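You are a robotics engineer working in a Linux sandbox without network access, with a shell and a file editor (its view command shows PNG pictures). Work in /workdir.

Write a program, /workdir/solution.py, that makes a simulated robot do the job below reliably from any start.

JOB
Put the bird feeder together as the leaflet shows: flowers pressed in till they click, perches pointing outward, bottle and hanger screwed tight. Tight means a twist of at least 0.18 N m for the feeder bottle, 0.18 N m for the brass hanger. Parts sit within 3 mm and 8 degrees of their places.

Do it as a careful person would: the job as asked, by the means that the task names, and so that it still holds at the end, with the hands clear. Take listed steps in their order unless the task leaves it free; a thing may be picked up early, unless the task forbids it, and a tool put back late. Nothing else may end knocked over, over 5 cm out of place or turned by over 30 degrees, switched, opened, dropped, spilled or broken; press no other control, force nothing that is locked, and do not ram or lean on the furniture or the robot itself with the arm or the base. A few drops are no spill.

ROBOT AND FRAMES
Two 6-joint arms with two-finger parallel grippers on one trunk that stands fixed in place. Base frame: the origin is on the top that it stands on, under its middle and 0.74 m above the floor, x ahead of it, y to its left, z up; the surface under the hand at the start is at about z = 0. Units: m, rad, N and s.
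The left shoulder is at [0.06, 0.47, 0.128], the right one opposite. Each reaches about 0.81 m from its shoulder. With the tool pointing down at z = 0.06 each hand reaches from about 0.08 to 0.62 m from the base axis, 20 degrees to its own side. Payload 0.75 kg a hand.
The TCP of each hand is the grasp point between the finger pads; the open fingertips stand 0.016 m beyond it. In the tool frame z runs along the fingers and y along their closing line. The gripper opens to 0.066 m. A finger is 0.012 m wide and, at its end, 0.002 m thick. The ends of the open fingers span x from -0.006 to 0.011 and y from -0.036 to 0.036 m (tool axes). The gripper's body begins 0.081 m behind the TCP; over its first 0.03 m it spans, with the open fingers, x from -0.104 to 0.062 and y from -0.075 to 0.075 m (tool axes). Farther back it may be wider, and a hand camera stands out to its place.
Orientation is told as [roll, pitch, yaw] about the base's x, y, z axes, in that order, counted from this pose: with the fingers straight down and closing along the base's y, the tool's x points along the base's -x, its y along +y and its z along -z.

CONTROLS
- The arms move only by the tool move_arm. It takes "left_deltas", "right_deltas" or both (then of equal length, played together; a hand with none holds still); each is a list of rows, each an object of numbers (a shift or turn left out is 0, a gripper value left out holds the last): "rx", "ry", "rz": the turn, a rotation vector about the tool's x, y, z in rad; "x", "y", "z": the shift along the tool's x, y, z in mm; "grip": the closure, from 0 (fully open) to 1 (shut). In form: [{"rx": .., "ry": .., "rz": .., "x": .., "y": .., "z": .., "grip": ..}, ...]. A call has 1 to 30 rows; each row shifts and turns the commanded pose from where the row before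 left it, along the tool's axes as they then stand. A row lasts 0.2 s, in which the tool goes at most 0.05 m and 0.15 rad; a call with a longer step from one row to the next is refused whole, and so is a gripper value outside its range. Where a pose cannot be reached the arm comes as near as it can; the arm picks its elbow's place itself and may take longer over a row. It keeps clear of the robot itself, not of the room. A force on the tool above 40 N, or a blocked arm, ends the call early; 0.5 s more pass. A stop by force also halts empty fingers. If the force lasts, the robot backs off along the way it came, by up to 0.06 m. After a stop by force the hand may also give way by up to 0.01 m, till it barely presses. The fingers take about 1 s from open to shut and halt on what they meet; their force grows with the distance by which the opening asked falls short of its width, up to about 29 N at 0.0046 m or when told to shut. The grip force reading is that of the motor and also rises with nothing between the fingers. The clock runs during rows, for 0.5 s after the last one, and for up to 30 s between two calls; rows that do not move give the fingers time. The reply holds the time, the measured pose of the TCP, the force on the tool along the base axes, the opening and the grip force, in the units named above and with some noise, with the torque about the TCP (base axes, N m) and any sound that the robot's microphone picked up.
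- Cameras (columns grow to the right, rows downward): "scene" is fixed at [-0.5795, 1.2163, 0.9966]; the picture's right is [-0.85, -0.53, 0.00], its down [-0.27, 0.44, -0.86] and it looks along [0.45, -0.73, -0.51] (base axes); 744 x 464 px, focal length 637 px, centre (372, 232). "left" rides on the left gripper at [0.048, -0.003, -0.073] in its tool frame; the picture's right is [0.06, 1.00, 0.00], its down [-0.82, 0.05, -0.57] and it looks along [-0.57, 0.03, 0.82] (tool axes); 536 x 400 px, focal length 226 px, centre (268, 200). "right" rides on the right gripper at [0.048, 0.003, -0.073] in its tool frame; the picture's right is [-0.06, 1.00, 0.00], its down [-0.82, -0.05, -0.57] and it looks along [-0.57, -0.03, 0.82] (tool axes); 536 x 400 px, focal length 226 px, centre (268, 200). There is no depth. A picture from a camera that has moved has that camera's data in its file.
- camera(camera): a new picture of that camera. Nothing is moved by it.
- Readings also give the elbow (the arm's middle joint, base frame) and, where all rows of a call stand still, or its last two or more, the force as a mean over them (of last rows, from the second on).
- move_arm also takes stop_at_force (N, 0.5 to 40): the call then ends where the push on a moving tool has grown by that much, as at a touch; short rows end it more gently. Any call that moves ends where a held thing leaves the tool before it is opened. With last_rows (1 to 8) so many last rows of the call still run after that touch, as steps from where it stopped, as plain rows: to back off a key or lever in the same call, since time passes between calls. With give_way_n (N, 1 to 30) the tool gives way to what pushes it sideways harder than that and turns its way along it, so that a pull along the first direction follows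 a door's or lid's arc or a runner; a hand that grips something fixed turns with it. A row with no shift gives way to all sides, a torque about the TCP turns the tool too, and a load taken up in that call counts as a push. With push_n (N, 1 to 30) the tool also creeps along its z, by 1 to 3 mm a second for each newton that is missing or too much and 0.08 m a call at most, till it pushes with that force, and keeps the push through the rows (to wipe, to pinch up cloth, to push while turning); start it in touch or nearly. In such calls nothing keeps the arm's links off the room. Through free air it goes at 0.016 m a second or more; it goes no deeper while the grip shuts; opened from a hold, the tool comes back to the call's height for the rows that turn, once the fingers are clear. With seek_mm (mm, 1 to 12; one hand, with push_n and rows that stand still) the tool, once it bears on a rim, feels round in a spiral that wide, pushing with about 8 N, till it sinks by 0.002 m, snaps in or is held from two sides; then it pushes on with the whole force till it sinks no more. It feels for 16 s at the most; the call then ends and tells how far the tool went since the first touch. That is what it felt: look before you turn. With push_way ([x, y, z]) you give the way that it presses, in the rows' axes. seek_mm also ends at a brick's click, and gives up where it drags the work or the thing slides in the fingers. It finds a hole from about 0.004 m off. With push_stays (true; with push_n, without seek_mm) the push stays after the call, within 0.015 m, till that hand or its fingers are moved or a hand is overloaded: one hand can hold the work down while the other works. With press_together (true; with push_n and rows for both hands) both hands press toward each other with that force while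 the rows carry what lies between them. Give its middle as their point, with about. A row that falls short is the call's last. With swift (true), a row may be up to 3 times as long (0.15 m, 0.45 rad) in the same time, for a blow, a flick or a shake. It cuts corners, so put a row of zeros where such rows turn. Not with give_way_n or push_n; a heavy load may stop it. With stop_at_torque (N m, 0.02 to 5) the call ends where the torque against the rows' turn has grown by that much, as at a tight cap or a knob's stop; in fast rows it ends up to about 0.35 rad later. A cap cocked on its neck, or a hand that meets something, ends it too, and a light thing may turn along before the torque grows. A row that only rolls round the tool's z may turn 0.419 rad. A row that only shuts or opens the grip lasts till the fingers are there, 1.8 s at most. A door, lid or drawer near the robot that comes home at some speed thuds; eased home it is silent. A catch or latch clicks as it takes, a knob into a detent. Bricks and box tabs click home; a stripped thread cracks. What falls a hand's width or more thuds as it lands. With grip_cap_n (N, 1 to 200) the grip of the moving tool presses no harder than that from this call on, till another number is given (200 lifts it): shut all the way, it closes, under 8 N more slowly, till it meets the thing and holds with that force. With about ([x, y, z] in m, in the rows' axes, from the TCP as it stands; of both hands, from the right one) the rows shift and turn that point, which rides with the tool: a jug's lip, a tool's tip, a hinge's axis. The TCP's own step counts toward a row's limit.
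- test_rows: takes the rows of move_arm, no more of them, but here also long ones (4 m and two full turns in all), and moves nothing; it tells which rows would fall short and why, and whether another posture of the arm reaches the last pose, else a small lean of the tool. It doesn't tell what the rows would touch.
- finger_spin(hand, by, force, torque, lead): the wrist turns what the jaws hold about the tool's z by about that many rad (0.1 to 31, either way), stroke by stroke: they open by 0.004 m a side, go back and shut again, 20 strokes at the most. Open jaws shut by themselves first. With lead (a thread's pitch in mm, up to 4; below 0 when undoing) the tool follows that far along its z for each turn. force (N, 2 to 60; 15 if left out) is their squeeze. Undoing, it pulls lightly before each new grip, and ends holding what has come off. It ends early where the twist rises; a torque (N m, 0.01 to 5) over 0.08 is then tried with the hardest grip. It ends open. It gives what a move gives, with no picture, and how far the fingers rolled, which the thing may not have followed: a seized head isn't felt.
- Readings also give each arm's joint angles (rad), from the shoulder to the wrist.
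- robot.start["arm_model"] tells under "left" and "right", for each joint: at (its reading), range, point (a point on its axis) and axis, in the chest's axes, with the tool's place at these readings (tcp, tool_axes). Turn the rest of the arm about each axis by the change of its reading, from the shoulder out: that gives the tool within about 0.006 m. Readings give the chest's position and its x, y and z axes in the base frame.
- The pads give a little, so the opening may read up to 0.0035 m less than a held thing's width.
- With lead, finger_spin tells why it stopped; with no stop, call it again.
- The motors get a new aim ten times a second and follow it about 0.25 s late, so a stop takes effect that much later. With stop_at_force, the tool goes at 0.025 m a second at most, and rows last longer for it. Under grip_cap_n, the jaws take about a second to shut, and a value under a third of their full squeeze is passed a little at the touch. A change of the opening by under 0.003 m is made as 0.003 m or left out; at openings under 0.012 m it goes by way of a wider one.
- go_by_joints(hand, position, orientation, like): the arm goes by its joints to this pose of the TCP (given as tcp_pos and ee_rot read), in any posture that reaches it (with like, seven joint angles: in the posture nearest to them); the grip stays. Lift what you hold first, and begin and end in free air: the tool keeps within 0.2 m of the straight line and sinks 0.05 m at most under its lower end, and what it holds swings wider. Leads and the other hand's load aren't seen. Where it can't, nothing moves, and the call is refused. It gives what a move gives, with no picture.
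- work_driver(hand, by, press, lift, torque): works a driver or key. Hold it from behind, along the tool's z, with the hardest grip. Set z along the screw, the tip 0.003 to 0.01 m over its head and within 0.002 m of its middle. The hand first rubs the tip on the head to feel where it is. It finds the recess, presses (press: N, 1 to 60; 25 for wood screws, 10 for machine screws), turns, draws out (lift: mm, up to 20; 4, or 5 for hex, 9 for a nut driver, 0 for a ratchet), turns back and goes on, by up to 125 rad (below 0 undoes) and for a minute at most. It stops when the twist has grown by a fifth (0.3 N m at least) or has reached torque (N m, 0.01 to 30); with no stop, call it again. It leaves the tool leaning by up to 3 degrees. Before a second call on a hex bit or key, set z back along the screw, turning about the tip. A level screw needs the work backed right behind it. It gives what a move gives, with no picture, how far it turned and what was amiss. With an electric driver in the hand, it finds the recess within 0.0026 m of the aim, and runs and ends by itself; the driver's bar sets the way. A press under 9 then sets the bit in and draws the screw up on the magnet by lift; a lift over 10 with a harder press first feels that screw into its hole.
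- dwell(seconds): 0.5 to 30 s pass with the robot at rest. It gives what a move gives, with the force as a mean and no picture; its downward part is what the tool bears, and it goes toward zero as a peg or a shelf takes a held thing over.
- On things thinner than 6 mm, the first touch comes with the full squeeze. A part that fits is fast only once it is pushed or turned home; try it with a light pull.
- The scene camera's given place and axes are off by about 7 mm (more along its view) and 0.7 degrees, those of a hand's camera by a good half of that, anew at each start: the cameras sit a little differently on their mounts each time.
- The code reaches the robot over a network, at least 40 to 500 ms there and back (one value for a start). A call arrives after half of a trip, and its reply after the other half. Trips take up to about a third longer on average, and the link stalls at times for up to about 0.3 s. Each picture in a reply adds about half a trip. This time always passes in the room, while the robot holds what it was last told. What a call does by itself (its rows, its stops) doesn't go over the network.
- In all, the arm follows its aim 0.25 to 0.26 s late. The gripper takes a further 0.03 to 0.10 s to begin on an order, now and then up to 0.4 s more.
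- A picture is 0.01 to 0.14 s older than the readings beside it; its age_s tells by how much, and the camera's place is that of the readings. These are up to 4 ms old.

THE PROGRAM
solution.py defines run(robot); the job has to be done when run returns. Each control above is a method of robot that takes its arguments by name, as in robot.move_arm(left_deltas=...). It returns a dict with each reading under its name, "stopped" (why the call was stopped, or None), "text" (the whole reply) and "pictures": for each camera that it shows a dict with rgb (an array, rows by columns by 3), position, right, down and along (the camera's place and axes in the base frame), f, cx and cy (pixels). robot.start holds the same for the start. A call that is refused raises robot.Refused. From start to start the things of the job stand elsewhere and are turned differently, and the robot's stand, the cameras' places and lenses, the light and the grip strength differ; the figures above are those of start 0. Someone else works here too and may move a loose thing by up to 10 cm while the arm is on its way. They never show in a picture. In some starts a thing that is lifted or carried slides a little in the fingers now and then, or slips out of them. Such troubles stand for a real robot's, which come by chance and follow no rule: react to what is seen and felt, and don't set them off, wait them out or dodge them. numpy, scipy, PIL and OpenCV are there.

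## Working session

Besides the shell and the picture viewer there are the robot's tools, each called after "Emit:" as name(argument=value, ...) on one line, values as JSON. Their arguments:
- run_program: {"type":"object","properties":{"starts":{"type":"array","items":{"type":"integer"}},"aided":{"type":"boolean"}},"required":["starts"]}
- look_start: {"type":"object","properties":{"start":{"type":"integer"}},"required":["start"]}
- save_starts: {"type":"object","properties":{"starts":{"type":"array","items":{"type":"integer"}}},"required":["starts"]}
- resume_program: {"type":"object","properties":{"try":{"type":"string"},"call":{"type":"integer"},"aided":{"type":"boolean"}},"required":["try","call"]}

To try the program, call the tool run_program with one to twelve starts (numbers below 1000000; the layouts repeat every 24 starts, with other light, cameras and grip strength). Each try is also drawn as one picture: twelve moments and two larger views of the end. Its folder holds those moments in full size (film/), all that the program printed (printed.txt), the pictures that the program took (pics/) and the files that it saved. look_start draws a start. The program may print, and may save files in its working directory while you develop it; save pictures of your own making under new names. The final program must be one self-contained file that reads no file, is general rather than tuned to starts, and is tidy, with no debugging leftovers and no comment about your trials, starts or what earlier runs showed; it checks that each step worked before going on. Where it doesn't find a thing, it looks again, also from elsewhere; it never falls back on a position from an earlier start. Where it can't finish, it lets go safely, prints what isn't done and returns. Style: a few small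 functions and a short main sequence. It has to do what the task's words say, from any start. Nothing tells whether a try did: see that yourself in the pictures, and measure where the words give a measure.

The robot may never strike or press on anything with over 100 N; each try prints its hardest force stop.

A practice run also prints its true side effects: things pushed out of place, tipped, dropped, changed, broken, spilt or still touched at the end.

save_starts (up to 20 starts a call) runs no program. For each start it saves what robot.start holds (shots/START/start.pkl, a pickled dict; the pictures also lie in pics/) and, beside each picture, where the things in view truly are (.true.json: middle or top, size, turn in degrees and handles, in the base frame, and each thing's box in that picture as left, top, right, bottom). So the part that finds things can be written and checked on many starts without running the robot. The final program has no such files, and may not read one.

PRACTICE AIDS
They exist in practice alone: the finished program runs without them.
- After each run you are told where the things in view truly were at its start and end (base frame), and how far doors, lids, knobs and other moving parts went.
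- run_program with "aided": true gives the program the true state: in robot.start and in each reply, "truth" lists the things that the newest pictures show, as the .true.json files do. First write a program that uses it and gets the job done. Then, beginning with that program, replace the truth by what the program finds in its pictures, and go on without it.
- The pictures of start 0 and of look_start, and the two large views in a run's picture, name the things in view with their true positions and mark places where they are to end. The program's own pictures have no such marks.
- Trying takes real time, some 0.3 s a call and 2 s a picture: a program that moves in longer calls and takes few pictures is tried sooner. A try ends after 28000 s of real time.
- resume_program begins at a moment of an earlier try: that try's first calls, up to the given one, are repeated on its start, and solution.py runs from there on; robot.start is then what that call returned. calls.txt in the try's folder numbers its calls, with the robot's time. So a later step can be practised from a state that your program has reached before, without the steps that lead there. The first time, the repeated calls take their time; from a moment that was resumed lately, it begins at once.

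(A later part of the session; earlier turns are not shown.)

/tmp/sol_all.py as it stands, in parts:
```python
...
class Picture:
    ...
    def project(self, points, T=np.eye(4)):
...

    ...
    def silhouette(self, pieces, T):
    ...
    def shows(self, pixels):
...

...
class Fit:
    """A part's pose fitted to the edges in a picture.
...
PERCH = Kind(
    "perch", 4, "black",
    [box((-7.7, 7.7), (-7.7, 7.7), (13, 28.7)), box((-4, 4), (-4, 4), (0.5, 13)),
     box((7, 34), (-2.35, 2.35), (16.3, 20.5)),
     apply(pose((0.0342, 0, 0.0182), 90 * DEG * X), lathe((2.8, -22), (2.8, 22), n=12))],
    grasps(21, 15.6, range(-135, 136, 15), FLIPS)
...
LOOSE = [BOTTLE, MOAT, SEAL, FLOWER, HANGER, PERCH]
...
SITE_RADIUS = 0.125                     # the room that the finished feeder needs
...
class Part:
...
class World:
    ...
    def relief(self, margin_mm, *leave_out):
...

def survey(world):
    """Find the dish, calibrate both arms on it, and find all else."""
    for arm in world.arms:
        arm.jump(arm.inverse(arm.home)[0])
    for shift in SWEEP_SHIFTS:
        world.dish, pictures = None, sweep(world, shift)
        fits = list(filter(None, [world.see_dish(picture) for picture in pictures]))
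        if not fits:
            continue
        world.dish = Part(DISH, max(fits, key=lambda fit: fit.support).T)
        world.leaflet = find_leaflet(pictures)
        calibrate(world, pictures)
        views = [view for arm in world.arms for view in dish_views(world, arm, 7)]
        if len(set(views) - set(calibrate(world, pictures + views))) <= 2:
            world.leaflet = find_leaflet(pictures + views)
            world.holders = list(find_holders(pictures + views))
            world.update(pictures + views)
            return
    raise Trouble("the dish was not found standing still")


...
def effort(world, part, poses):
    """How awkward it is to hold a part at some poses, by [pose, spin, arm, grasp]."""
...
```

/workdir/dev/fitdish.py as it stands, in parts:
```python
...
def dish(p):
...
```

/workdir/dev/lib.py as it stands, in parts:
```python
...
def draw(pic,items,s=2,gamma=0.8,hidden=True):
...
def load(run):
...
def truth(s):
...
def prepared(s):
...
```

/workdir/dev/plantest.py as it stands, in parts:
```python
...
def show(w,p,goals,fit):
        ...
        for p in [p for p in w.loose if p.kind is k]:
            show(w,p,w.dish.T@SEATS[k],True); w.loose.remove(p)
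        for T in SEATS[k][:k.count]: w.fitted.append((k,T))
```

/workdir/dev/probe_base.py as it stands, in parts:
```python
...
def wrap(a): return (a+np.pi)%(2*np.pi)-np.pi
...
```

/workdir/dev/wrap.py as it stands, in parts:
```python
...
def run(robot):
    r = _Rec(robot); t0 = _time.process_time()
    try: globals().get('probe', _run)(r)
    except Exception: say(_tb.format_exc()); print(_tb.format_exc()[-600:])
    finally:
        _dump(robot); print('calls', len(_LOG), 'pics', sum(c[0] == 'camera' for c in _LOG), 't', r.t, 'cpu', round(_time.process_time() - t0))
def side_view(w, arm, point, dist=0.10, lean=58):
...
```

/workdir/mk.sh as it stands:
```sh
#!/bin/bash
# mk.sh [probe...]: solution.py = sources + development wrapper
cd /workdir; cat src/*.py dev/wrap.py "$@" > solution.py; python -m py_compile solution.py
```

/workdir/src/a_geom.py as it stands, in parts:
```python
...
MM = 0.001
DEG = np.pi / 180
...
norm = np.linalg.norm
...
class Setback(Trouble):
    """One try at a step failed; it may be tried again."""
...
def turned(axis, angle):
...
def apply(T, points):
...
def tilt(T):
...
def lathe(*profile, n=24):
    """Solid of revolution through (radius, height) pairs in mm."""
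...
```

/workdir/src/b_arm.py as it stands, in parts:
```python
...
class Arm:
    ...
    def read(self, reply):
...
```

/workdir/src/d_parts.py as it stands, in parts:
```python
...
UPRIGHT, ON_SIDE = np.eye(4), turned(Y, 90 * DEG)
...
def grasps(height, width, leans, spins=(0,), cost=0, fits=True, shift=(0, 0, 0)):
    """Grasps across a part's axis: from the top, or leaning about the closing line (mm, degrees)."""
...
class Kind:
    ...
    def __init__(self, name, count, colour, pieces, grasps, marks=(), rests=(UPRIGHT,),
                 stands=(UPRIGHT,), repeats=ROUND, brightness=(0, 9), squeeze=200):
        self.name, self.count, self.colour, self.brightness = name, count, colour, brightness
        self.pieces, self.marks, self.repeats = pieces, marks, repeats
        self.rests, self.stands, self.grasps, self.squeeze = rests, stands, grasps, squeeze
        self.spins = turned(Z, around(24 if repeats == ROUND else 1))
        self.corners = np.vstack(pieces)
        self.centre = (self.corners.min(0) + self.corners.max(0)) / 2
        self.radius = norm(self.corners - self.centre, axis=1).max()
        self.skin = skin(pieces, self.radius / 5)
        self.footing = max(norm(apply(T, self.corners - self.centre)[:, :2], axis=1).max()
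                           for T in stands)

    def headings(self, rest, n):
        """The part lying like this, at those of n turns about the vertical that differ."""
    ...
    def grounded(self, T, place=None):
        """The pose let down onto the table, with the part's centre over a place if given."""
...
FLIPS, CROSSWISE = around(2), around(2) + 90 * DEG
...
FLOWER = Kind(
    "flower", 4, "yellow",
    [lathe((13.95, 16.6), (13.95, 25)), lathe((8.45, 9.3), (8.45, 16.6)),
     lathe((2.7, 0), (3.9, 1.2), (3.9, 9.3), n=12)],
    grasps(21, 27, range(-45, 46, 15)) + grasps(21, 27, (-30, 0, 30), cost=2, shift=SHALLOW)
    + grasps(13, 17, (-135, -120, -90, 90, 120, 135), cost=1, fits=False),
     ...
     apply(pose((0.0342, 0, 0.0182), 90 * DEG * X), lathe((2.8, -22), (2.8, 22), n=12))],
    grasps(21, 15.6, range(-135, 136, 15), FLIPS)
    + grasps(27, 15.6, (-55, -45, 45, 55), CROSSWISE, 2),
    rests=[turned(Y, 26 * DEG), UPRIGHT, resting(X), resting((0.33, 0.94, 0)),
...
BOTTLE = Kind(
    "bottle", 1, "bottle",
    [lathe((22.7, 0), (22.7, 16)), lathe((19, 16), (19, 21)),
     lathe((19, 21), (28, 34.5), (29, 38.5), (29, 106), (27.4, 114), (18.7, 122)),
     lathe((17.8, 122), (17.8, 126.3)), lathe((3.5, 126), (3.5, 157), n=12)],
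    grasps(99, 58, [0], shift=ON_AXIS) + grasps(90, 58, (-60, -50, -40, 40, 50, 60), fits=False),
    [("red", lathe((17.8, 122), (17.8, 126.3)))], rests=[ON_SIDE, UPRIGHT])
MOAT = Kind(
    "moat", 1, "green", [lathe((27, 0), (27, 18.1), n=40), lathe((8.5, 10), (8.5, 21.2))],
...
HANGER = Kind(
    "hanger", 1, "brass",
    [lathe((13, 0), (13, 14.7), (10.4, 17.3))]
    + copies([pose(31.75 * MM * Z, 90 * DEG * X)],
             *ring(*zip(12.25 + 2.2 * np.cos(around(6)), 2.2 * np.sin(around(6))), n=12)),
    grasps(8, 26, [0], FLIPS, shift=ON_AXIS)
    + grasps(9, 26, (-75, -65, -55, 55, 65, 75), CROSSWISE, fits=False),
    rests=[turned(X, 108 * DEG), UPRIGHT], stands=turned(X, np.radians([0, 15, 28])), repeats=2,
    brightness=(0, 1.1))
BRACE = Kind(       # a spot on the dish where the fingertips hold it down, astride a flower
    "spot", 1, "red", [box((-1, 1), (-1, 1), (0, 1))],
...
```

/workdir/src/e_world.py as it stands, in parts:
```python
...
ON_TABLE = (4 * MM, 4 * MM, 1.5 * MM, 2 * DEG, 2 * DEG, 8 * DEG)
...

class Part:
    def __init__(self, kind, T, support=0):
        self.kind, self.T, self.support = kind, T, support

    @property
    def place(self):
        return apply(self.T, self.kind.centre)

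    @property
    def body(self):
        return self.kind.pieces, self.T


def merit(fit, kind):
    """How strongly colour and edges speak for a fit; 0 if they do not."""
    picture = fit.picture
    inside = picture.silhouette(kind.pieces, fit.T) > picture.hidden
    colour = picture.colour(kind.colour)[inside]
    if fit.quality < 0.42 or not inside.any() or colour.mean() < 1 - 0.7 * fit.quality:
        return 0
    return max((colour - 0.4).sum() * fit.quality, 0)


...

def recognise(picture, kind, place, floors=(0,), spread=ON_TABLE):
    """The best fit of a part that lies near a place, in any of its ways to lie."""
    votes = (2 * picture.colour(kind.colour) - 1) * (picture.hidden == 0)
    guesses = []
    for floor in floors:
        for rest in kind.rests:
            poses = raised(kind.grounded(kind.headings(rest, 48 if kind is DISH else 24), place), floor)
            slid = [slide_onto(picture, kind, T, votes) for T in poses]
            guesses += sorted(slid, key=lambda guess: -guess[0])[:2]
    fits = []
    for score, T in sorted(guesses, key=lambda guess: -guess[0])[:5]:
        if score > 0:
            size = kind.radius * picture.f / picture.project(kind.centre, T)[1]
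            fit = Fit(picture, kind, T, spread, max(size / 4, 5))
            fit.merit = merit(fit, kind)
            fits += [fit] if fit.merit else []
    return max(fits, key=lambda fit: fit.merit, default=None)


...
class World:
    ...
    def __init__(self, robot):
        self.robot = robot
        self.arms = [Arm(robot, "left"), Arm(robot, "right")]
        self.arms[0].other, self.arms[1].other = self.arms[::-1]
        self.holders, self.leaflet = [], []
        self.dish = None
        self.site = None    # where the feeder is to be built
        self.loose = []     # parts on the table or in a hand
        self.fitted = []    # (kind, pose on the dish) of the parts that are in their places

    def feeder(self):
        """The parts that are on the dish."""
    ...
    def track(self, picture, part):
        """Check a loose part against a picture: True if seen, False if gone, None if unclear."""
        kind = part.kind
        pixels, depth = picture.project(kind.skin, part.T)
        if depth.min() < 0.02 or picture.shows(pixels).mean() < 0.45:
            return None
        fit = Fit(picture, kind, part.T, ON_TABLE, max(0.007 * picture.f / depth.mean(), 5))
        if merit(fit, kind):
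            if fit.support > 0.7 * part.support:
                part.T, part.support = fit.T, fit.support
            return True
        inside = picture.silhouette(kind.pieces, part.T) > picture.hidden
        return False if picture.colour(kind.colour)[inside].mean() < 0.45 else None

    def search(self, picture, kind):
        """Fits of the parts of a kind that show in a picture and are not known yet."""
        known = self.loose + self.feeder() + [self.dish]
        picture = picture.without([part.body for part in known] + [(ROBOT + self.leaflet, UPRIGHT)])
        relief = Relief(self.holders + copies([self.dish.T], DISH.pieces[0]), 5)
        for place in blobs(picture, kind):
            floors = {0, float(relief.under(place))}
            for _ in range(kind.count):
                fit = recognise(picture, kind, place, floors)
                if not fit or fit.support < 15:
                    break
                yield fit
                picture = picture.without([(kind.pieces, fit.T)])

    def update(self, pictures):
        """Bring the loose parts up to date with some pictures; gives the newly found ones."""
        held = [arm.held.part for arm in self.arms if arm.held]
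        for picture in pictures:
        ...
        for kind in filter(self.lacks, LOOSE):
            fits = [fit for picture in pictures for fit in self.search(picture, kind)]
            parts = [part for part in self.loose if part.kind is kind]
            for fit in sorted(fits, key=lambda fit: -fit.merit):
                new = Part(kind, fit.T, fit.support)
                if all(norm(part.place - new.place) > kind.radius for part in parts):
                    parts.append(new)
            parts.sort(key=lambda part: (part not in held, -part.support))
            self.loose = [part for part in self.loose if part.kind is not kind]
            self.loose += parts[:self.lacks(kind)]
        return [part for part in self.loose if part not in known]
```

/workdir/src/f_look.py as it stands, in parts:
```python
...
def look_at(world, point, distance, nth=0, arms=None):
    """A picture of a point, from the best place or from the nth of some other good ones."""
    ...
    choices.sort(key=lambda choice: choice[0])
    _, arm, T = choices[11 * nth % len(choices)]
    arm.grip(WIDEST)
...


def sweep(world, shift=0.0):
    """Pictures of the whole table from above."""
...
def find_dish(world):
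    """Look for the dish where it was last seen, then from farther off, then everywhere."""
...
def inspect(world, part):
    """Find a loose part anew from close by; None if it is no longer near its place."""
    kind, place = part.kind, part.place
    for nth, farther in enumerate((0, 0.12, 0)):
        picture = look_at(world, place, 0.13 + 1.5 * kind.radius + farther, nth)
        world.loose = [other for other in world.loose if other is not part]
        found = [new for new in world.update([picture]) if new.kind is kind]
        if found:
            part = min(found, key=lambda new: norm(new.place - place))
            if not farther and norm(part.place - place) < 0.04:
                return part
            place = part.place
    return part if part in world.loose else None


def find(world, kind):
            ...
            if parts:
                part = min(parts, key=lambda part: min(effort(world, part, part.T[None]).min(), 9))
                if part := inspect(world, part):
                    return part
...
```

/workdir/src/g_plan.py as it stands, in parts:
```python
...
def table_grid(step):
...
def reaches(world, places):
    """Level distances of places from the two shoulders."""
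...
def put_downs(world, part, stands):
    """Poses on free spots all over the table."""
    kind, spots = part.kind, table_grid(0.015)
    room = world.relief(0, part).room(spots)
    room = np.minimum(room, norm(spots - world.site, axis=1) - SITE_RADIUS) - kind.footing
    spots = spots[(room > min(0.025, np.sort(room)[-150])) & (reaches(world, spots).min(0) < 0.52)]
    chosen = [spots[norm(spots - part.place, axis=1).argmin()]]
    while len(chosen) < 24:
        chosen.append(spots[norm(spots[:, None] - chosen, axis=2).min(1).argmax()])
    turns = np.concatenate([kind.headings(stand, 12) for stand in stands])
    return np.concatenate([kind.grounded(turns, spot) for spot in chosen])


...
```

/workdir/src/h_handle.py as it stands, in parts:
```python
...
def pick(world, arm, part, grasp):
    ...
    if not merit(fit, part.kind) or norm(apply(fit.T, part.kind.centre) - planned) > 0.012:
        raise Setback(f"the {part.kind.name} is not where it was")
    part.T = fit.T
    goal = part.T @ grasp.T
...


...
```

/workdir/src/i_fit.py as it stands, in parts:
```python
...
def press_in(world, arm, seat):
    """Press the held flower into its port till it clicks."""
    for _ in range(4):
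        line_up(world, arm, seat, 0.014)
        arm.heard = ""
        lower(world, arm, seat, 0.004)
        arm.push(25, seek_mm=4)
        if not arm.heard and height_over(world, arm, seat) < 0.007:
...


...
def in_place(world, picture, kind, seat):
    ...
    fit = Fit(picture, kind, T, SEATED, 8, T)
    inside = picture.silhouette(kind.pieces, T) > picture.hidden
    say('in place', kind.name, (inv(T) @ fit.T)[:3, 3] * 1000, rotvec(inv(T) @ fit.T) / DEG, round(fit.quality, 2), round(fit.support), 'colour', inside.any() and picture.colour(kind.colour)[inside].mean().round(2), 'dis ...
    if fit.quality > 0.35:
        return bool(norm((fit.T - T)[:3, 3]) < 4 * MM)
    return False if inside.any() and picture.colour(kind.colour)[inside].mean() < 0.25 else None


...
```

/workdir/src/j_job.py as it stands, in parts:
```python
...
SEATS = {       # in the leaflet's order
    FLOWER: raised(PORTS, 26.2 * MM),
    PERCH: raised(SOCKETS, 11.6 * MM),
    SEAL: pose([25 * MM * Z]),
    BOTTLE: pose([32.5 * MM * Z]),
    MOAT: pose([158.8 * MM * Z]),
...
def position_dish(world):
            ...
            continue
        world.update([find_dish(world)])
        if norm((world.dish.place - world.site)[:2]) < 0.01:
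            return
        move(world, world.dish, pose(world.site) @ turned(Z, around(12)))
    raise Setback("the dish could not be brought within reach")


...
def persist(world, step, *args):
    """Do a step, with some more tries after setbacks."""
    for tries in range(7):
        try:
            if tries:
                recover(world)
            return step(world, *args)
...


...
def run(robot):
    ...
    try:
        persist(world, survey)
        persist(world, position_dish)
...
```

```bash
cd /workdir && tail -n 3 runs/008_start22/calls.txt; cat runs/008_start22/printed.txt; python - <<'E'
def sub(f,a,b):
    s=open(f).read(); assert s.count(a)==1,(f,a,s.count(a)); open(f,'w').write(s.replace(a,b))
sub('src/j_job.py','persist(world, survey)','survey(world)')
sub('src/d_parts.py','''        self.footing = max(norm(apply(T, self.corners - self.centre)[:, :2], axis=1).max()
                           for T in stands)
''','')
sub('src/d_parts.py','''grasps(90, 58, (-60, -50, -40, 40, 50, 60), fits=False),
    [("red", lathe((17.8, 122), (17.8, 126.3)))], rests=[ON_SIDE, UPRIGHT])''','''grasps(90, 58, (-60, -50, -40, 40, 50, 60), fits=False)
    + grasps(72, 58, (-115, -90, 90, 115), fits=False),
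    [("red", lathe((17.8, 122), (17.8, 126.3)))], [ON_SIDE, UPRIGHT], [UPRIGHT, ON_SIDE])''')
sub('src/d_parts.py','''(-75, -65, -55, 55, 65, 75), CROSSWISE, fits=False),
    rests=[turned(X, 108 * DEG), UPRIGHT], stands=turned(X, np.radians([0, 15, 28])), repeats=2,
    brightness=(0, 1.1))''','''(-75, -65, -55, 55, 65, 75), CROSSWISE, fits=False)
    + grasps(8, 26, (-135, -108, -90, 90, 108, 135), CROSSWISE, fits=False),
    rests=[turned(X, 108 * DEG), UPRIGHT], stands=turned(X, np.radians([0, 15, 28, 108, -108])),
    repeats=2, brightness=(0, 1.1))''')
sub('src/g_plan.py','''    kind, spots = part.kind, table_grid(0.015)
    room = world.relief(0, part).room(spots)
    room = np.minimum(room, norm(spots - world.site, axis=1) - SITE_RADIUS) - kind.footing
    spots = spots[(room > min(0.025, np.sort(room)[-150])) & (reaches(world, spots).min(0) < 0.52)]
    chosen = [spots[norm(spots - part.place, axis=1).argmin()]]
    while len(chosen) < 24:
        chosen.append(spots[norm(spots[:, None] - chosen, axis=2).min(1).argmax()])
    turns = np.concatenate([kind.headings(stand, 12) for stand in stands])
    return np.concatenate([kind.grounded(turns, spot) for spot in chosen])
''','''    kind, grid, poses = part.kind, table_grid(0.015), []
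    grid = grid[reaches(world, grid).min(0) < 0.52]
    room = np.minimum(world.relief(0, part).room(grid), norm(grid - world.site, axis=1) - SITE_RADIUS)
    for stand in stands:
        footing = norm(((kind.corners - kind.centre) @ stand[:3, :3].T)[:, :2], axis=1).max()
        spots = grid[room >= min(footing + 0.025, np.sort(room)[-60])]
        chosen = [spots[norm(spots - part.place, axis=1).argmin()]]
        while len(chosen) < 24:
            chosen.append(spots[norm(spots[:, None] - chosen, axis=2).min(1).argmax()])
        poses += [kind.grounded(kind.headings(stand, 12), spot) for spot in chosen]
    return np.concatenate(poses)
''')
s=open('dev/plantest.py').read()
s=s.replace("            show(w,p,w.dish.T@SEATS[k],True); w.loose.remove(p)","""            for _ in range(4):
                T=show(w,p,w.dish.T@SEATS[k],True)
                if T is None or norm((T-w.dish.T)[:2,3])<.09: break
                p.T=T if k not in (HANGER,FLOWER) else k.grounded(UPRIGHT,apply(T,k.centre)) if k is FLOWER or tilt(T)<1 else T
            w.loose.remove(p)""")
open('dev/plantest.py','w').write(s)
E
cd dev; (python plantest.py 11 15 8 > /tmp/pt_a.txt 2>&1 &); python plantest.py 4 0 >/tmp/pt_b.txt 2>&1; sleep 20; cat /tmp/pt_a.txt /tmp/pt_b.txt | grep -v "flower.* t0 .* [0-3] \[\|perch.* [0-3] \[\|seal.* 0 \[\|moat.* 0 \[\|^ *File\|~~" | cut -c1-130
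python - <<'E'
from lib import *; from sol import *
ims=[]
for s,xy in ((4,(273,-146)),(20,(356,-298)),(9,(390,-87))):
    print(s,[(t['name'],t['centre'],t['tilt'],t['yaw']) for t in truth(s) if 'perch' in t['name']])
    w,P=prepared(s); parts=[Part(getattr(S,n.upper()),T,su) for n,T,su in pickle.load(open(f'/tmp/loose{s}.pkl','rb'))]
    pt=np.r_[xy,15]*MM; part=min(parts,key=lambda p:norm(p.place-pt))
    c=sorted([p for p in P if p.shows(p.project(pt)[0][None])[0]],key=lambda p:p.project(pt)[1])[:4]
    for p in c:
        im=draw(p,[(part.kind,part.T)],4,hidden=False)
        for h in w.holders: cv2.polylines(im,[(p.project(h[1::2])[0]*4).astype(np.int32)],True,(255,0,255),1)
        u=p.project(pt)[0]*4; ims.append(cv2.getRectSubPix(im,(380,380),tuple(u)))
grid(ims,4,'/workdir/v.png')
E
```

```text
56 115.5 s camera
57 119.3 s move_arm
58 119.4 s camera
== 11 [0.406 0.063 0.024] [0.2  0.05 0.  ] []
  dish [406.  63.] t0 left tilt 15 -> 15 7 [200.  50.   0.] t0 cpu 0.2
  flower [130. 346.] t57 left tilt 42 -> 15 3 [175.  93.  26.] t0 cpu 0.2
  bottle [490. 252.] t90 left tilt 1 -> 0 None [484. 258.  29.] t90 cpu 1.6
  bottle [445. 190.] t90 left tilt 30 -> 60 None [445. 190.   0.] t0 cpu 1.7
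  bottle [445. 190.] t0 left tilt 0 -> 0 0 [200.  50.  32.] t0 cpu 0.1
  hanger [ 155. -198.] t108 right tilt 43 -> 50 None [ 95. -98.   3.] t15 cpu 1.7
  hanger [100. -95.] t0 left tilt 0 -> 0 0 [200.  50. 180.] t0 cpu 0.1
== 15 [ 0.401 -0.003  0.024] [ 0.23 -0.01  0.  ] []
  dish [401.  -3.] t0 right tilt 15 -> 15 10 [230. -10.   0.] t0 cpu 0.2
  flower [446. 182.] t57 left tilt 17 -> 45 1 [273.  15.  26.] t0 cpu 0.3
  bottle [452. 394.] t90 left tilt 30 -> 60 None [445. 400.   0.] t0 cpu 1.9
  bottle [445. 400.] t0 left tilt 0 -> 0 0 [230. -10.  32.] t0 cpu 0.1
  hanger [ 252. -441.] t108 right tilt 0 -> 0 None [ 314. -481.   17.] t108 cpu 1.3
  hanger [ 325. -500.] t108 right tilt 43 -> 50 None [ 325. -494.    3.] t15 cpu 1.4
  hanger [ 325. -500.] t0 right tilt 0 -> 0 1 [230. -10. 180.] t0 cpu 0.1
Traceback (most recent call last):
== 4 [ 0.311 -0.005  0.022] [ 0.23 -0.01  0.  ] []
  dish [311.  -5.] t0 right tilt 15 -> 15 8 [230. -10.   0.] t0 cpu 0.2
  flower [485. 156.] t1 left tilt 15 -> 15 2 [255.  33.  26.] t0 cpu 0.4
  flower [440. 192.] t180 left tilt 45 -> 50 None [439. 179.  13.] t85 cpu 2.5
  flower [539. 377.] t180 left tilt 45 -> 50 None [496. 381.  13.] t85 cpu 2.5
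  perch [ 341. -332.] t90 right tilt 39 -> 59 None [ 323. -375.    1.] t26 cpu 1.8
  there is no way to move the perch [ 273. -146.   23.] t90 inf 0.13705659275192206
  perch [ 140. -280.] t90 right tilt 15 -> 15 None [  85. -125.    8.] t90 cpu 1.8
  bottle [261. 458.] t91 left tilt 34 -> 60 None [265. 460.   0.] t0 cpu 2.0
  bottle [265. 460.] t0 left tilt 0 -> 0 0 [230. -10.  32.] t0 cpu 0.1
  hanger [ 202. -447.] t108 right tilt 27 -> 27 None [ 295. -478.   17.] t108 cpu 1.8
  hanger [ 295. -500.] t108 right tilt 43 -> 50 None [ 370. -434.    3.] t15 cpu 2.0
  hanger [ 370. -440.] t0 right tilt 0 -> 0 2 [230. -10. 180.] t0 cpu 0.1
== 0 [ 0.389 -0.031  0.024] [ 0.23 -0.01  0.  ] ['flower', 'flower', 'perch']
  flower [249.  -0.] t1 left tilt 14 -> 15 0 [325. 130.   0.] t1 cpu 0.9
  perch [170. -99.] t26 right tilt 11 -> 11 9 [ 162. -160.    2.] t26 cpu 0.9
  dish [389. -31.] t0 right tilt 15 -> 15 10 [230. -10.   0.] t0 cpu 0.2
  flower [325. 130.] t1 left tilt 15 -> 15 1 [273.  15.  26.] t0 cpu 0.4
  bottle [409. 362.] t89 left tilt 29 -> 60 None [415. 355.   0.] t0 cpu 1.9
  bottle [415. 355.] t0 left tilt 0 -> 0 0 [230. -10.  32.] t0 cpu 0.1
  hanger [ 488. -236.] t107 right tilt 32 -> 47 None [ 495. -239.    6.] t28 cpu 1.8
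  hanger [ 490. -230.] t0 right tilt 0 -> 0 1 [230. -10. 180.] t0 cpu 0.1
4 [('black perch', [0.442, -0.406, 0.008], 26, 131.0), ('black perch', [0.486, -0.184, 0.008], 26, -87.0), ('black perch', [0.14, -0.278, 0.023], 90, 37.0), ('black perch', [0.343, -0.337, 0.015], 90, -179.0), ('perch holder', [0.247, -0.254, 0.009], 0, -66.0)]
20 [('black perch', [0.348, -0.298, 0.019], 0, 79.0), ('black perch', [0.182, 0.092, 0.008], 26, 131.0), ('black perch', [0.15, -0.335, 0.008], 26, -91.0), ('black perch', [0.225, -0.292, 0.008], 26, -78.0), ('perch holder', [0.368, -0.229, 0.009], 0, -86.0)]
9 [('black perch', [0.396, -0.087, 0.017], 8, -165.0), ('black perch', [0.163, -0.031, 0.008], 26, -24.0), ('black perch', [0.547, -0.169, 0.008], 26, 179.0), ('black perch', [0.278, -0.29, 0.008], 26, 25.0), ('perch holder', [0.315, -0.11, 0.009], 0, -96.0)]
```

View /workdir/v.png

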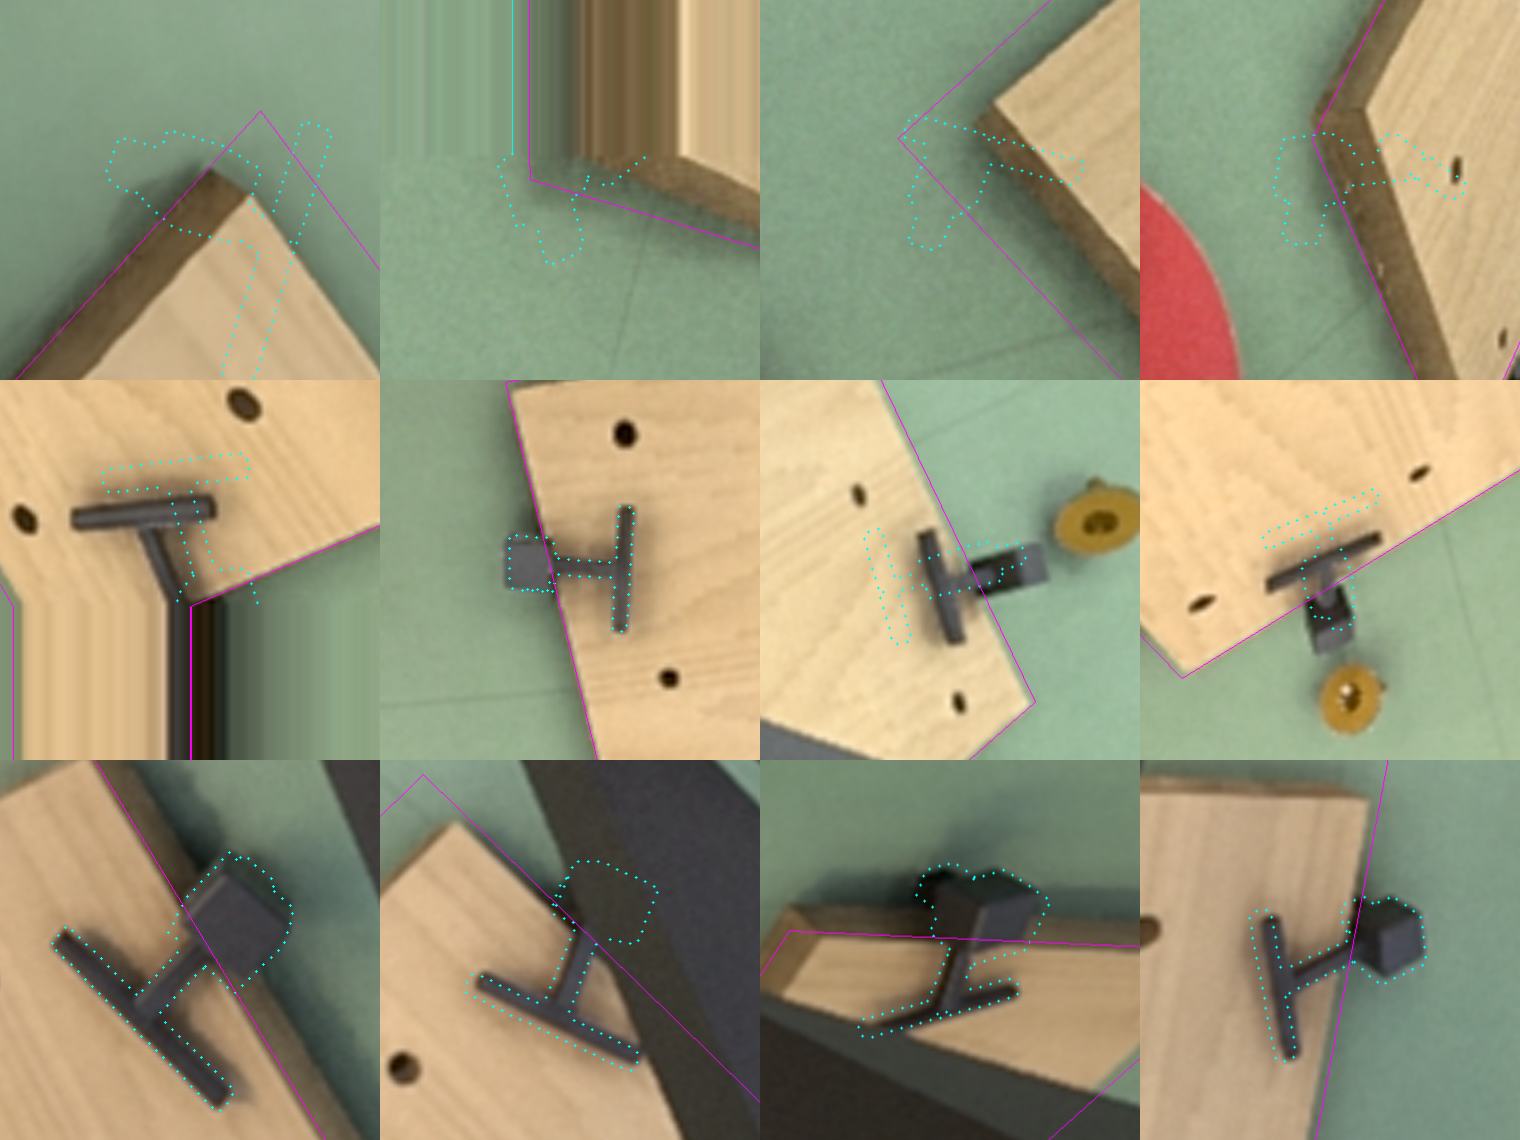

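```bash
cd /workdir && python - <<'E'
def sub(f,a,b):
    s=open(f).read(); assert s.count(a)==1,(f,a,s.count(a)); open(f,'w').write(s.replace(a,b))
sub('src/e_world.py','''class Part:
    def __init__(self, kind, T, support=0):
        self.kind, self.T, self.support = kind, T, support
''','''class Part:
    """A part's pose, with the support of the edges that gave it (0: a mere guess)."""

    def __init__(self, kind, T, support=0):
        self.kind, self.T, self.support = kind, T, support
        self.votes = 0      # how much the colours in all pictures speak for it
''')
sub('src/e_world.py','''def merit(fit, kind):
    """How strongly colour and edges speak for a fit; 0 if they do not."""
    picture = fit.picture
    inside = picture.silhouette(kind.pieces, fit.T) > picture.hidden
    colour = picture.colour(kind.colour)[inside]
    if fit.quality < 0.42 or not inside.any() or colour.mean() < 1 - 0.7 * fit.quality:
        return 0
''','''def colour_within(picture, kind, T):
    """How well each pixel where a part should show has the part's colour."""
    return picture.colour(kind.colour)[picture.silhouette(kind.pieces, T) > picture.hidden]


def merit(fit, kind):
    """How strongly colour and edges speak for a fit; 0 if they do not."""
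    colour = colour_within(fit.picture, kind, fit.T)
    if fit.quality < 0.42 or not len(colour) or colour.mean() < 1 - 0.7 * fit.quality:
        return 0
''')
sub('src/e_world.py','''def recognise(picture, kind, place, floors=(0,), spread=ON_TABLE):
    """The best fit of a part that lies near a place, in any of its ways to lie."""
''','''def recognise(picture, kind, place, floors=(0,), spread=ON_TABLE, likely=None):
    """The best fit of a part that lies near a place; a likely pose is given a head start."""
''')
sub('src/e_world.py','''    fits = []
    for score, T in sorted(guesses, key=lambda guess: -guess[0])[:5]:
        if score > 0:
            size = kind.radius * picture.f / picture.project(kind.centre, T)[1]
            fit = Fit(picture, kind, T, spread, max(size / 4, 5))
            fit.merit = merit(fit, kind)
            fits += [fit] if fit.merit else []
    return max(fits, key=lambda fit: fit.merit, default=None)
''','''    guesses = [T for score, T in sorted(guesses, key=lambda guess: -guess[0])[:5] if score > 0]
    if likely is not None and norm(apply(likely, kind.centre) - place) < kind.radius:
        guesses.append(likely)
    fits = []
    for T in guesses:
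        size = kind.radius * picture.f / picture.project(kind.centre, T)[1]
        fit = Fit(picture, kind, T, spread, max(size / 4, 5))
        fit.merit = merit(fit, kind) * (1.12 if T is likely else 1)
        fits += [fit] if fit.merit else []
    return max(fits, key=lambda fit: fit.merit, default=None)
''')
sub('src/e_world.py','''        inside = picture.silhouette(kind.pieces, part.T) > picture.hidden
        return False if picture.colour(kind.colour)[inside].mean() < 0.45 else None

    def search(self, picture, kind):
        """Fits of the parts of a kind that show in a picture and are not known yet."""
        known = self.loose + self.feeder() + [self.dish]
''','''        return False if colour_within(picture, kind, part.T).mean() < 0.45 else None

    def search(self, picture, kind, likely):
        """Fits of the parts of a kind that show in a picture and are not known yet."""
        known = self.loose + self.feeder() + ([self.dish] if kind is BOTTLE else [])
''')
sub('src/e_world.py',"fit = recognise(picture, kind, place, floors)","fit = recognise(picture, kind, place, floors, likely=likely)")
sub('src/e_world.py','''    def update(self, pictures):
        """Bring the loose parts up to date with some pictures; gives the newly found ones."""
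''','''    def update(self, pictures, sought=None):
        """Bring the loose parts up to date with some pictures; gives the newly found ones."""
''')
sub('src/e_world.py','''            fits = [fit for picture in pictures for fit in self.search(picture, kind)]
            parts = [part for part in self.loose if part.kind is kind]
            for fit in sorted(fits, key=lambda fit: -fit.merit):
                new = Part(kind, fit.T, fit.support)
                if all(norm(part.place - new.place) > kind.radius for part in parts):
                    parts.append(new)
            parts.sort(key=lambda part: (part not in held, -part.support))
''','''            likely = sought.T if sought and sought.kind is kind else None
            found = [Part(kind, fit.T, fit.support)
                     for picture in pictures for fit in self.search(picture, kind, likely)]
            parts = [part for part in self.loose if part.kind is kind]
            for picture, part in itertools.product(pictures, parts + found):
                colour = colour_within(picture, kind, part.T)
                part.votes += (colour - 0.4).sum() / (len(colour) + 200)
            for new in sorted(found, key=lambda part: -part.votes):
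                if all(norm(part.place - new.place) > kind.radius for part in parts):
                    parts.append(new)
            parts.sort(key=lambda part: (part not in held, -part.votes))
''')
sub('src/f_look.py',"world.update([picture]) if new.kind is kind]","world.update([picture], part) if new.kind is kind]")
sub('src/f_look.py','''                part = min(parts, key=lambda part: min(effort(world, part, part.T[None]).min(), 9))
''','''                part = min(parts, key=lambda part: (
                    norm(part.place - world.dish.place) > SITE_RADIUS,
                    min(effort(world, part, part.T[None]).min(), 9)))
''')
sub('src/d_parts.py','''    grasps(21, 15.6, range(-135, 136, 15), FLIPS)
''','''    grasps(21, 15.6, range(-135, 136, 15), FLIPS) + grasps(24.5, 15.6, (-30, 0, 30), FLIPS, 2)
''')
sub('src/h_handle.py','''        raise Setback(f"the {part.kind.name} is not where it was")
''','''        part.support = 0
        world.update([picture])
        raise Setback(f"the {part.kind.name} is not where it was")
''')
sub('src/h_handle.py','''        part.support = 0
        world.update([picture])
''','''        world.loose = [other for other in world.loose if other is not part]
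        world.update([picture])
''')
sub('src/i_fit.py','''    inside = picture.silhouette(kind.pieces, T) > picture.hidden
''','''    colour = colour_within(picture, kind, T)
''')
sub('src/i_fit.py',"inside.any() and picture.colour(kind.colour)[inside].mean().round(2)","len(colour) and colour.mean().round(2)")
sub('src/i_fit.py',"False if inside.any() and picture.colour(kind.colour)[inside].mean() < 0.25 else None","False if len(colour) and colour.mean() < 0.25 else None")
sub('dev/wrap.py',"'cpu', round(_time.process_time() - t0))","'cpu', round(_time.process_time() - t0), 'MB', __import__('resource').getrusage(0).ru_maxrss // 1000)")
E
cat dev/evs.py; ls /tmp/cal*.pkl
```

```text
from lib import *; from sol import *
import time
for s in map(int,sys.argv[1:]):
    w,P=prepared(s); t2=time.process_time(); w.update(P)
    print('==',s,[k.count-sum(p.kind is k for p in w.loose) for k in LOOSE],'cpu %.0f'%(time.process_time()-t2))
    th=truth(s); o=[]
    for p in w.loose:
        c=[t for t in th if t['name'].endswith(p.kind.name)]
        t=min(c,key=lambda t:norm(t['centre']-p.place)) if c else None
        e=norm(p.place-t['centre'])*1000 if t else 999
        o.append('%s %s t%.0f/%s s%.0f'%(p.kind.name[:2],'%.0f'%e if e<25 else (p.place*1000).round(),tilt(p.T)/DEG,t and t['tilt'],p.support))
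    print('; '.join(o))
/tmp/cal0.pkl
/tmp/cal11.pkl
/tmp/cal12.pkl
/tmp/cal13.pkl
/tmp/cal15.pkl
/tmp/cal20.pkl
/tmp/cal3.pkl
/tmp/cal4.pkl
/tmp/cal5.pkl
/tmp/cal9.pkl
```

```bash
cd /workdir && python - <<'E'
def sub(f,a,b):
    s=open(f).read(); assert s.count(a)==1,(f,a,s.count(a)); open(f,'w').write(s.replace(a,b))
sub('src/e_world.py','''        return [part for part in self.loose if part not in known]
''','''        return [part for part in self.loose if part not in known]

    def renew(self, picture, part):
        """Forget a loose part and find it afresh in a picture; None if it does not show."""
        self.loose = [other for other in self.loose if other is not part]
        found = [new for new in self.update([picture], part) if new.kind is part.kind]
        return min(found, key=lambda new: norm(new.place - part.place), default=None)
''')
sub('src/f_look.py','''    kind, place = part.kind, part.place
    for nth, farther in enumerate((0, 0.12, 0)):
        picture = look_at(world, place, 0.13 + 1.5 * kind.radius + farther, nth)
        world.loose = [other for other in world.loose if other is not part]
        found = [new for new in world.update([picture], part) if new.kind is kind]
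        if found:
            part = min(found, key=lambda new: norm(new.place - place))
            if not farther and norm(part.place - place) < 0.04:
                return part
            place = part.place
    return part if part in world.loose else None
''','''    for nth, farther in enumerate((0, 0.12, 0)):
        place = part.place
        picture = look_at(world, place, 0.13 + 1.5 * part.kind.radius + farther, nth)
        part = world.renew(picture, part) or part
        if part in world.loose and not farther and norm(part.place - place) < 0.04:
            break
    return part if part in world.loose else None
''')
sub('src/h_handle.py','''        world.loose = [other for other in world.loose if other is not part]
        world.update([picture])
''','''        world.renew(picture, part)
''')
sub('src/j_job.py','''    find_dish(world)
    for part in [part for part in world.loose if not part.support]:
        if not inspect(world, part):
            world.update(sweep(world))
''','''    picture = find_dish(world)
    world.loose = [part for part in world.loose if part.support]
    world.update([picture])
    if len(world.loose) < sum(map(world.lacks, LOOSE)):
        world.update(sweep(world))
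''')
E
cd dev; (python evs.py 0 3 4 5 9 > /tmp/a.txt 2>&1 &); python evs.py 11 12 13 15 20; sleep 8; cat /tmp/a.txt
```

```text
== 11 [0, 0, 0, 0, 0, 0] cpu 23
bo 2 t91/90 s115; mo 5 t0/0 s19; se 5 t0/0 s50; fl 1 t0/0 s28; fl 4 t0/0 s17; fl 5 t0/0 s17; fl 13 t180/0 s31; ha 4 t108/108 s34; pe 1 t26/26 s56; pe 7 t26/26 s31; pe 3 t26/26 s28; pe 6 t26/26 s35
== 12 [0, 0, 0, 0, 0, 0] cpu 26
bo 3 t90/90 s57; mo 1 t1/0 s40; se 1 t0/0 s17; fl 2 t0/0 s22; fl 3 t0/0 s30; fl 2 t0/0 s16; fl 10 t57/0 s25; ha 1 t108/108 s31; pe 1 t26/26 s43; pe 0 t26/26 s58; pe 2 t26/26 s42; pe 2 t26/26 s33
== 13 [0, 0, 0, 0, 0, 0] cpu 27
bo 5 t89/90 s85; mo 2 t0/0 s50; se 3 t0/0 s54; fl 5 t0/0 s36; fl 2 t180/180 s17; fl 5 t0/0 s40; fl 1 t0/0 s32; ha 5 t108/108 s50; pe 5 t25/26 s81; pe 5 t26/26 s51; pe 4 t26/26 s45; pe 4 t26/26 s42
== 15 [0, 0, 0, 0, 0, 0] cpu 21
bo 5 t91/90 s36; mo 3 t1/0 s37; se 4 t0/0 s61; fl 1 t0/0 s35; fl 3 t57/57 s43; fl 3 t0/0 s28; fl 4 t0/0 s28; ha 5 t108/108 s48; pe 2 t27/26 s83; pe 2 t26/26 s50; pe 3 t26/26 s41; pe 3 t26/26 s51
== 20 [0, 0, 0, 1, 0, 0] cpu 19
bo 4 t89/90 s60; mo 3 t1/0 s88; se 3 t0/0 s43; fl 3 t0/0 s30; fl 4 t0/0 s30; fl 3 t0/0 s24; ha 5 t108/108 s26; pe 2 t27/26 s26; pe 5 t0/0 s38; pe 3 t26/26 s31; pe 5 t26/26 s46
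== 0 [0, 0, 0, 0, 0, 0] cpu 25
bo 3 t89/90 s96; mo 2 t0/0 s70; se 2 t1/0 s59; fl 2 t0/0 s49; fl 3 t1/0 s57; fl 3 t0/0 s45; fl 4 t90/0 s17; ha 3 t108/108 s41; pe 3 t26/26 s73; pe 4 t27/26 s40; pe 4 t26/26 s40; pe [  69. -258.    8.] t26/26 s37
== 3 [0, 0, 0, 0, 0, 0] cpu 17
bo 5 t90/90 s65; mo 2 t1/0 s37; se 2 t0/0 s51; fl 3 t0/0 s44; fl 6 t90/0 s16; fl 2 t90/0 s29; fl 3 t0/0 s23; ha 3 t108/108 s47; pe 3 t26/26 s44; pe 2 t26/26 s46; pe 6 t27/26 s32; pe 2 t26/26 s48
== 4 [0, 0, 0, 0, 0, 0] cpu 22
bo 11 t91/90 s70; mo 6 t1/0 s61; se 7 t0/0 s58; fl 6 t0/0 s23; fl 8 t180/180 s17; fl 7 t0/0 s22; fl 21 t180/0 s22; ha 3 t108/108 s32; pe 2 t90/90 s33; pe 4 t26/26 s54; pe 3 t90/90 s35; pe 3 t26/26 s20
== 5 [0, 0, 0, 0, 0, 0] cpu 22
bo 5 t90/90 s71; mo 3 t1/0 s79; se 7 t1/0 s77; fl 7 t57/0 s18; fl 3 t0/0 s19; fl 10 t90/0 s23; fl 6 t57/0 s18; ha 13 t109/108 s38; pe 12 t26/26 s74; pe 9 t90/90 s34; pe 12 t26/26 s43; pe 11 t26/26 s38
== 9 [0, 0, 0, 0, 0, 0] cpu 32
bo 4 t90/90 s61; mo 3 t2/0 s59; se 5 t0/0 s34; fl 5 t0/0 s39; fl 5 t0/0 s16; fl 6 t1/0 s53; fl 6 t0/0 s32; ha 6 t108/108 s42; pe 5 t1/8 s22; pe 5 t27/26 s41; pe 6 t26/26 s51; pe 7 t26/26 s46
```

```bash
cd /workdir && python - <<'E'
def sub(f,a,b):
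    s=open(f).read(); assert s.count(a)==1,(f,a,s.count(a)); open(f,'w').write(s.replace(a,b))
sub('src/e_world.py','''            likely = sought.T if sought and sought.kind is kind else None
            found = [Part(kind, fit.T, fit.support)
                     for picture in pictures for fit in self.search(picture, kind, likely)]
''','''            # From above, a perch looks the same upside down, so its known pose is preferred.
            likely = sought.T if sought and sought.kind is kind is PERCH else None
            fits = [fit for picture in pictures for fit in self.search(picture, kind, likely)]
            found = [Part(kind, fit.T, fit.support) for fit in sorted(fits, key=lambda fit: -fit.merit)]
''')
sub('src/e_world.py','''            for new in sorted(found, key=lambda part: -part.votes):
                if all(norm(part.place - new.place) > kind.radius for part in parts):
                    parts.append(new)
''','''            for new in found:
                rivals = [part for part in parts + found if norm(part.place - new.place) < kind.radius]
                if not any(part in parts or 0.65 * part.votes > abs(new.votes) for part in rivals):
                    parts.append(new)
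''')
sub('src/e_world.py','''        self.fitted = []    #''','''        self.setbacks = 0
        self.fitted = []    #''')
sub('src/e_world.py','''        self.setbacks = 0
        self.fitted = []    # (kind, pose on the dish) of the parts that are in their places
''','''        self.fitted = []    # (kind, pose on the dish) of the parts that are in their places
        self.setbacks = 0   # in the present step; each one makes the hands look from elsewhere
''')
sub('src/f_look.py',"choices[11 * nth % len(choices)]","choices[(11 * nth + 7 * world.setbacks) % len(choices)]")
sub('src/j_job.py','''    for tries in range(7):
        try:
            if tries:
''','''    for world.setbacks in range(7):
        try:
            if world.setbacks:
''')
E
cd dev; (python evs.py 0 3 4 5 9 > /tmp/a.txt 2>&1 &); python evs.py 11 12 13 15 20; sleep 8; cat /tmp/a.txt
```

```text
== 11 [0, 0, 0, 0, 0, 0] cpu 14
bo 3 t90/90 s74; mo 4 t1/0 s78; se 5 t0/0 s66; fl 2 t0/0 s26; fl 14 t57/0 s30; fl 5 t0/0 s17; fl 13 t180/0 s31; ha 4 t108/108 s42; pe 1 t26/26 s56; pe 5 t26/26 s42; pe 4 t26/26 s36; pe 4 t26/26 s42
== 12 [0, 0, 0, 0, 0, 0] cpu 17
bo 3 t90/90 s57; mo 2 t1/0 s70; se 1 t0/0 s68; fl 2 t1/0 s47; fl 3 t0/0 s52; fl 10 t57/0 s25; fl 10 t57/0 s20; ha 2 t108/108 s53; pe 2 t25/26 s41; pe 0 t26/26 s58; pe 2 t26/26 s42; pe 2 t26/26 s53
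== 13 [0, 0, 0, 0, 0, 0] cpu 18
bo 6 t90/90 s91; mo 3 t1/0 s78; se 4 t1/0 s76; fl 5 t1/0 s39; fl 4 t180/180 s35; fl 5 t0/0 s40; fl 1 t0/0 s32; ha 5 t108/108 s50; pe 5 t25/26 s81; pe 5 t27/26 s51; pe 4 t26/26 s45; pe 4 t26/26 s42
== 15 [0, 0, 0, 0, 0, 0] cpu 17
bo 4 t90/90 s48; mo 3 t1/0 s83; se 3 t2/0 s81; fl 2 t0/0 s36; fl 3 t57/57 s43; fl 6 t0/0 s23; fl 4 t0/0 s28; ha 5 t108/108 s48; pe 2 t27/26 s83; pe 3 t26/26 s54; pe 3 t26/26 s41; pe 3 t26/26 s51
== 20 [0, 0, 0, 1, 0, 0] cpu 19
bo 4 t89/90 s60; mo 3 t1/0 s88; se 3 t0/0 s101; fl 3 t1/0 s58; fl 3 t0/0 s41; fl 3 t0/0 s24; ha 5 t108/108 s41; pe 1 t26/26 s46; pe 5 t26/26 s40; pe 7 t1/0 s43; pe 5 t26/26 s46
== 0 [0, 0, 0, 0, 0, 0] cpu 17
bo 3 t89/90 s96; mo 2 t1/0 s147; se 2 t1/0 s45; fl 2 t1/0 s40; fl 3 t1/0 s57; fl 3 t0/0 s45; fl 5 t180/0 s21; ha 6 t107/108 s48; pe 4 t26/26 s70; pe 4 t27/26 s40; pe 4 t26/26 s40; pe [  69. -258.    8.] t26/26 s37
== 3 [0, 0, 0, 0, 0, 0] cpu 12
bo 5 t90/90 s65; mo 5 t1/0 s96; se 7 t1/0 s73; fl 2 t0/0 s54; fl 6 t0/0 s23; fl 2 t90/0 s29; fl 5 t57/0 s28; ha 1 t108/108 s62; pe 3 t26/26 s42; pe 2 t26/26 s46; pe 0 t26/26 s52; pe 2 t26/26 s48
== 4 [0, 0, 0, 0, 0, 0] cpu 18
bo 11 t91/90 s70; mo 11 t1/0 s50; se 10 t1/0 s94; fl 14 t1/0 s47; fl 6 t0/0 s32; fl 5 t180/180 s27; fl 20 t180/0 s24; ha 13 t108/108 s32; pe 2 t90/90 s33; pe 4 t26/26 s54; pe 5 t90/90 s44; pe 4 t26/26 s45
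== 5 [0, 0, 0, 0, 0, 0] cpu 17
bo 3 t90/90 s68; mo 3 t1/0 s79; se 2 t1/0 s98; fl 8 t0/0 s53; fl 5 t0/0 s43; fl 6 t0/0 s26; fl 4 t57/0 s16; ha 13 t109/108 s38; pe 12 t26/26 s74; pe 13 t91/90 s38; pe 12 t26/26 s43; pe 11 t26/26 s38
== 9 [0, 0, 0, 0, 0, 0] cpu 18
bo 5 t90/90 s82; mo 4 t1/0 s90; se 6 t0/0 s107; fl 6 t0/0 s53; fl 7 t0/0 s48; fl 6 t1/0 s53; fl 6 t0/0 s32; ha 6 t108/108 s42; pe 6 t2/8 s53; pe 6 t25/26 s55; pe 6 t26/26 s51; pe 7 t26/26 s46
```

```bash
cd /workdir && ./mk.sh && python -m pyflakes solution.py 2>/dev/null | head
```

```text
(no output)
```

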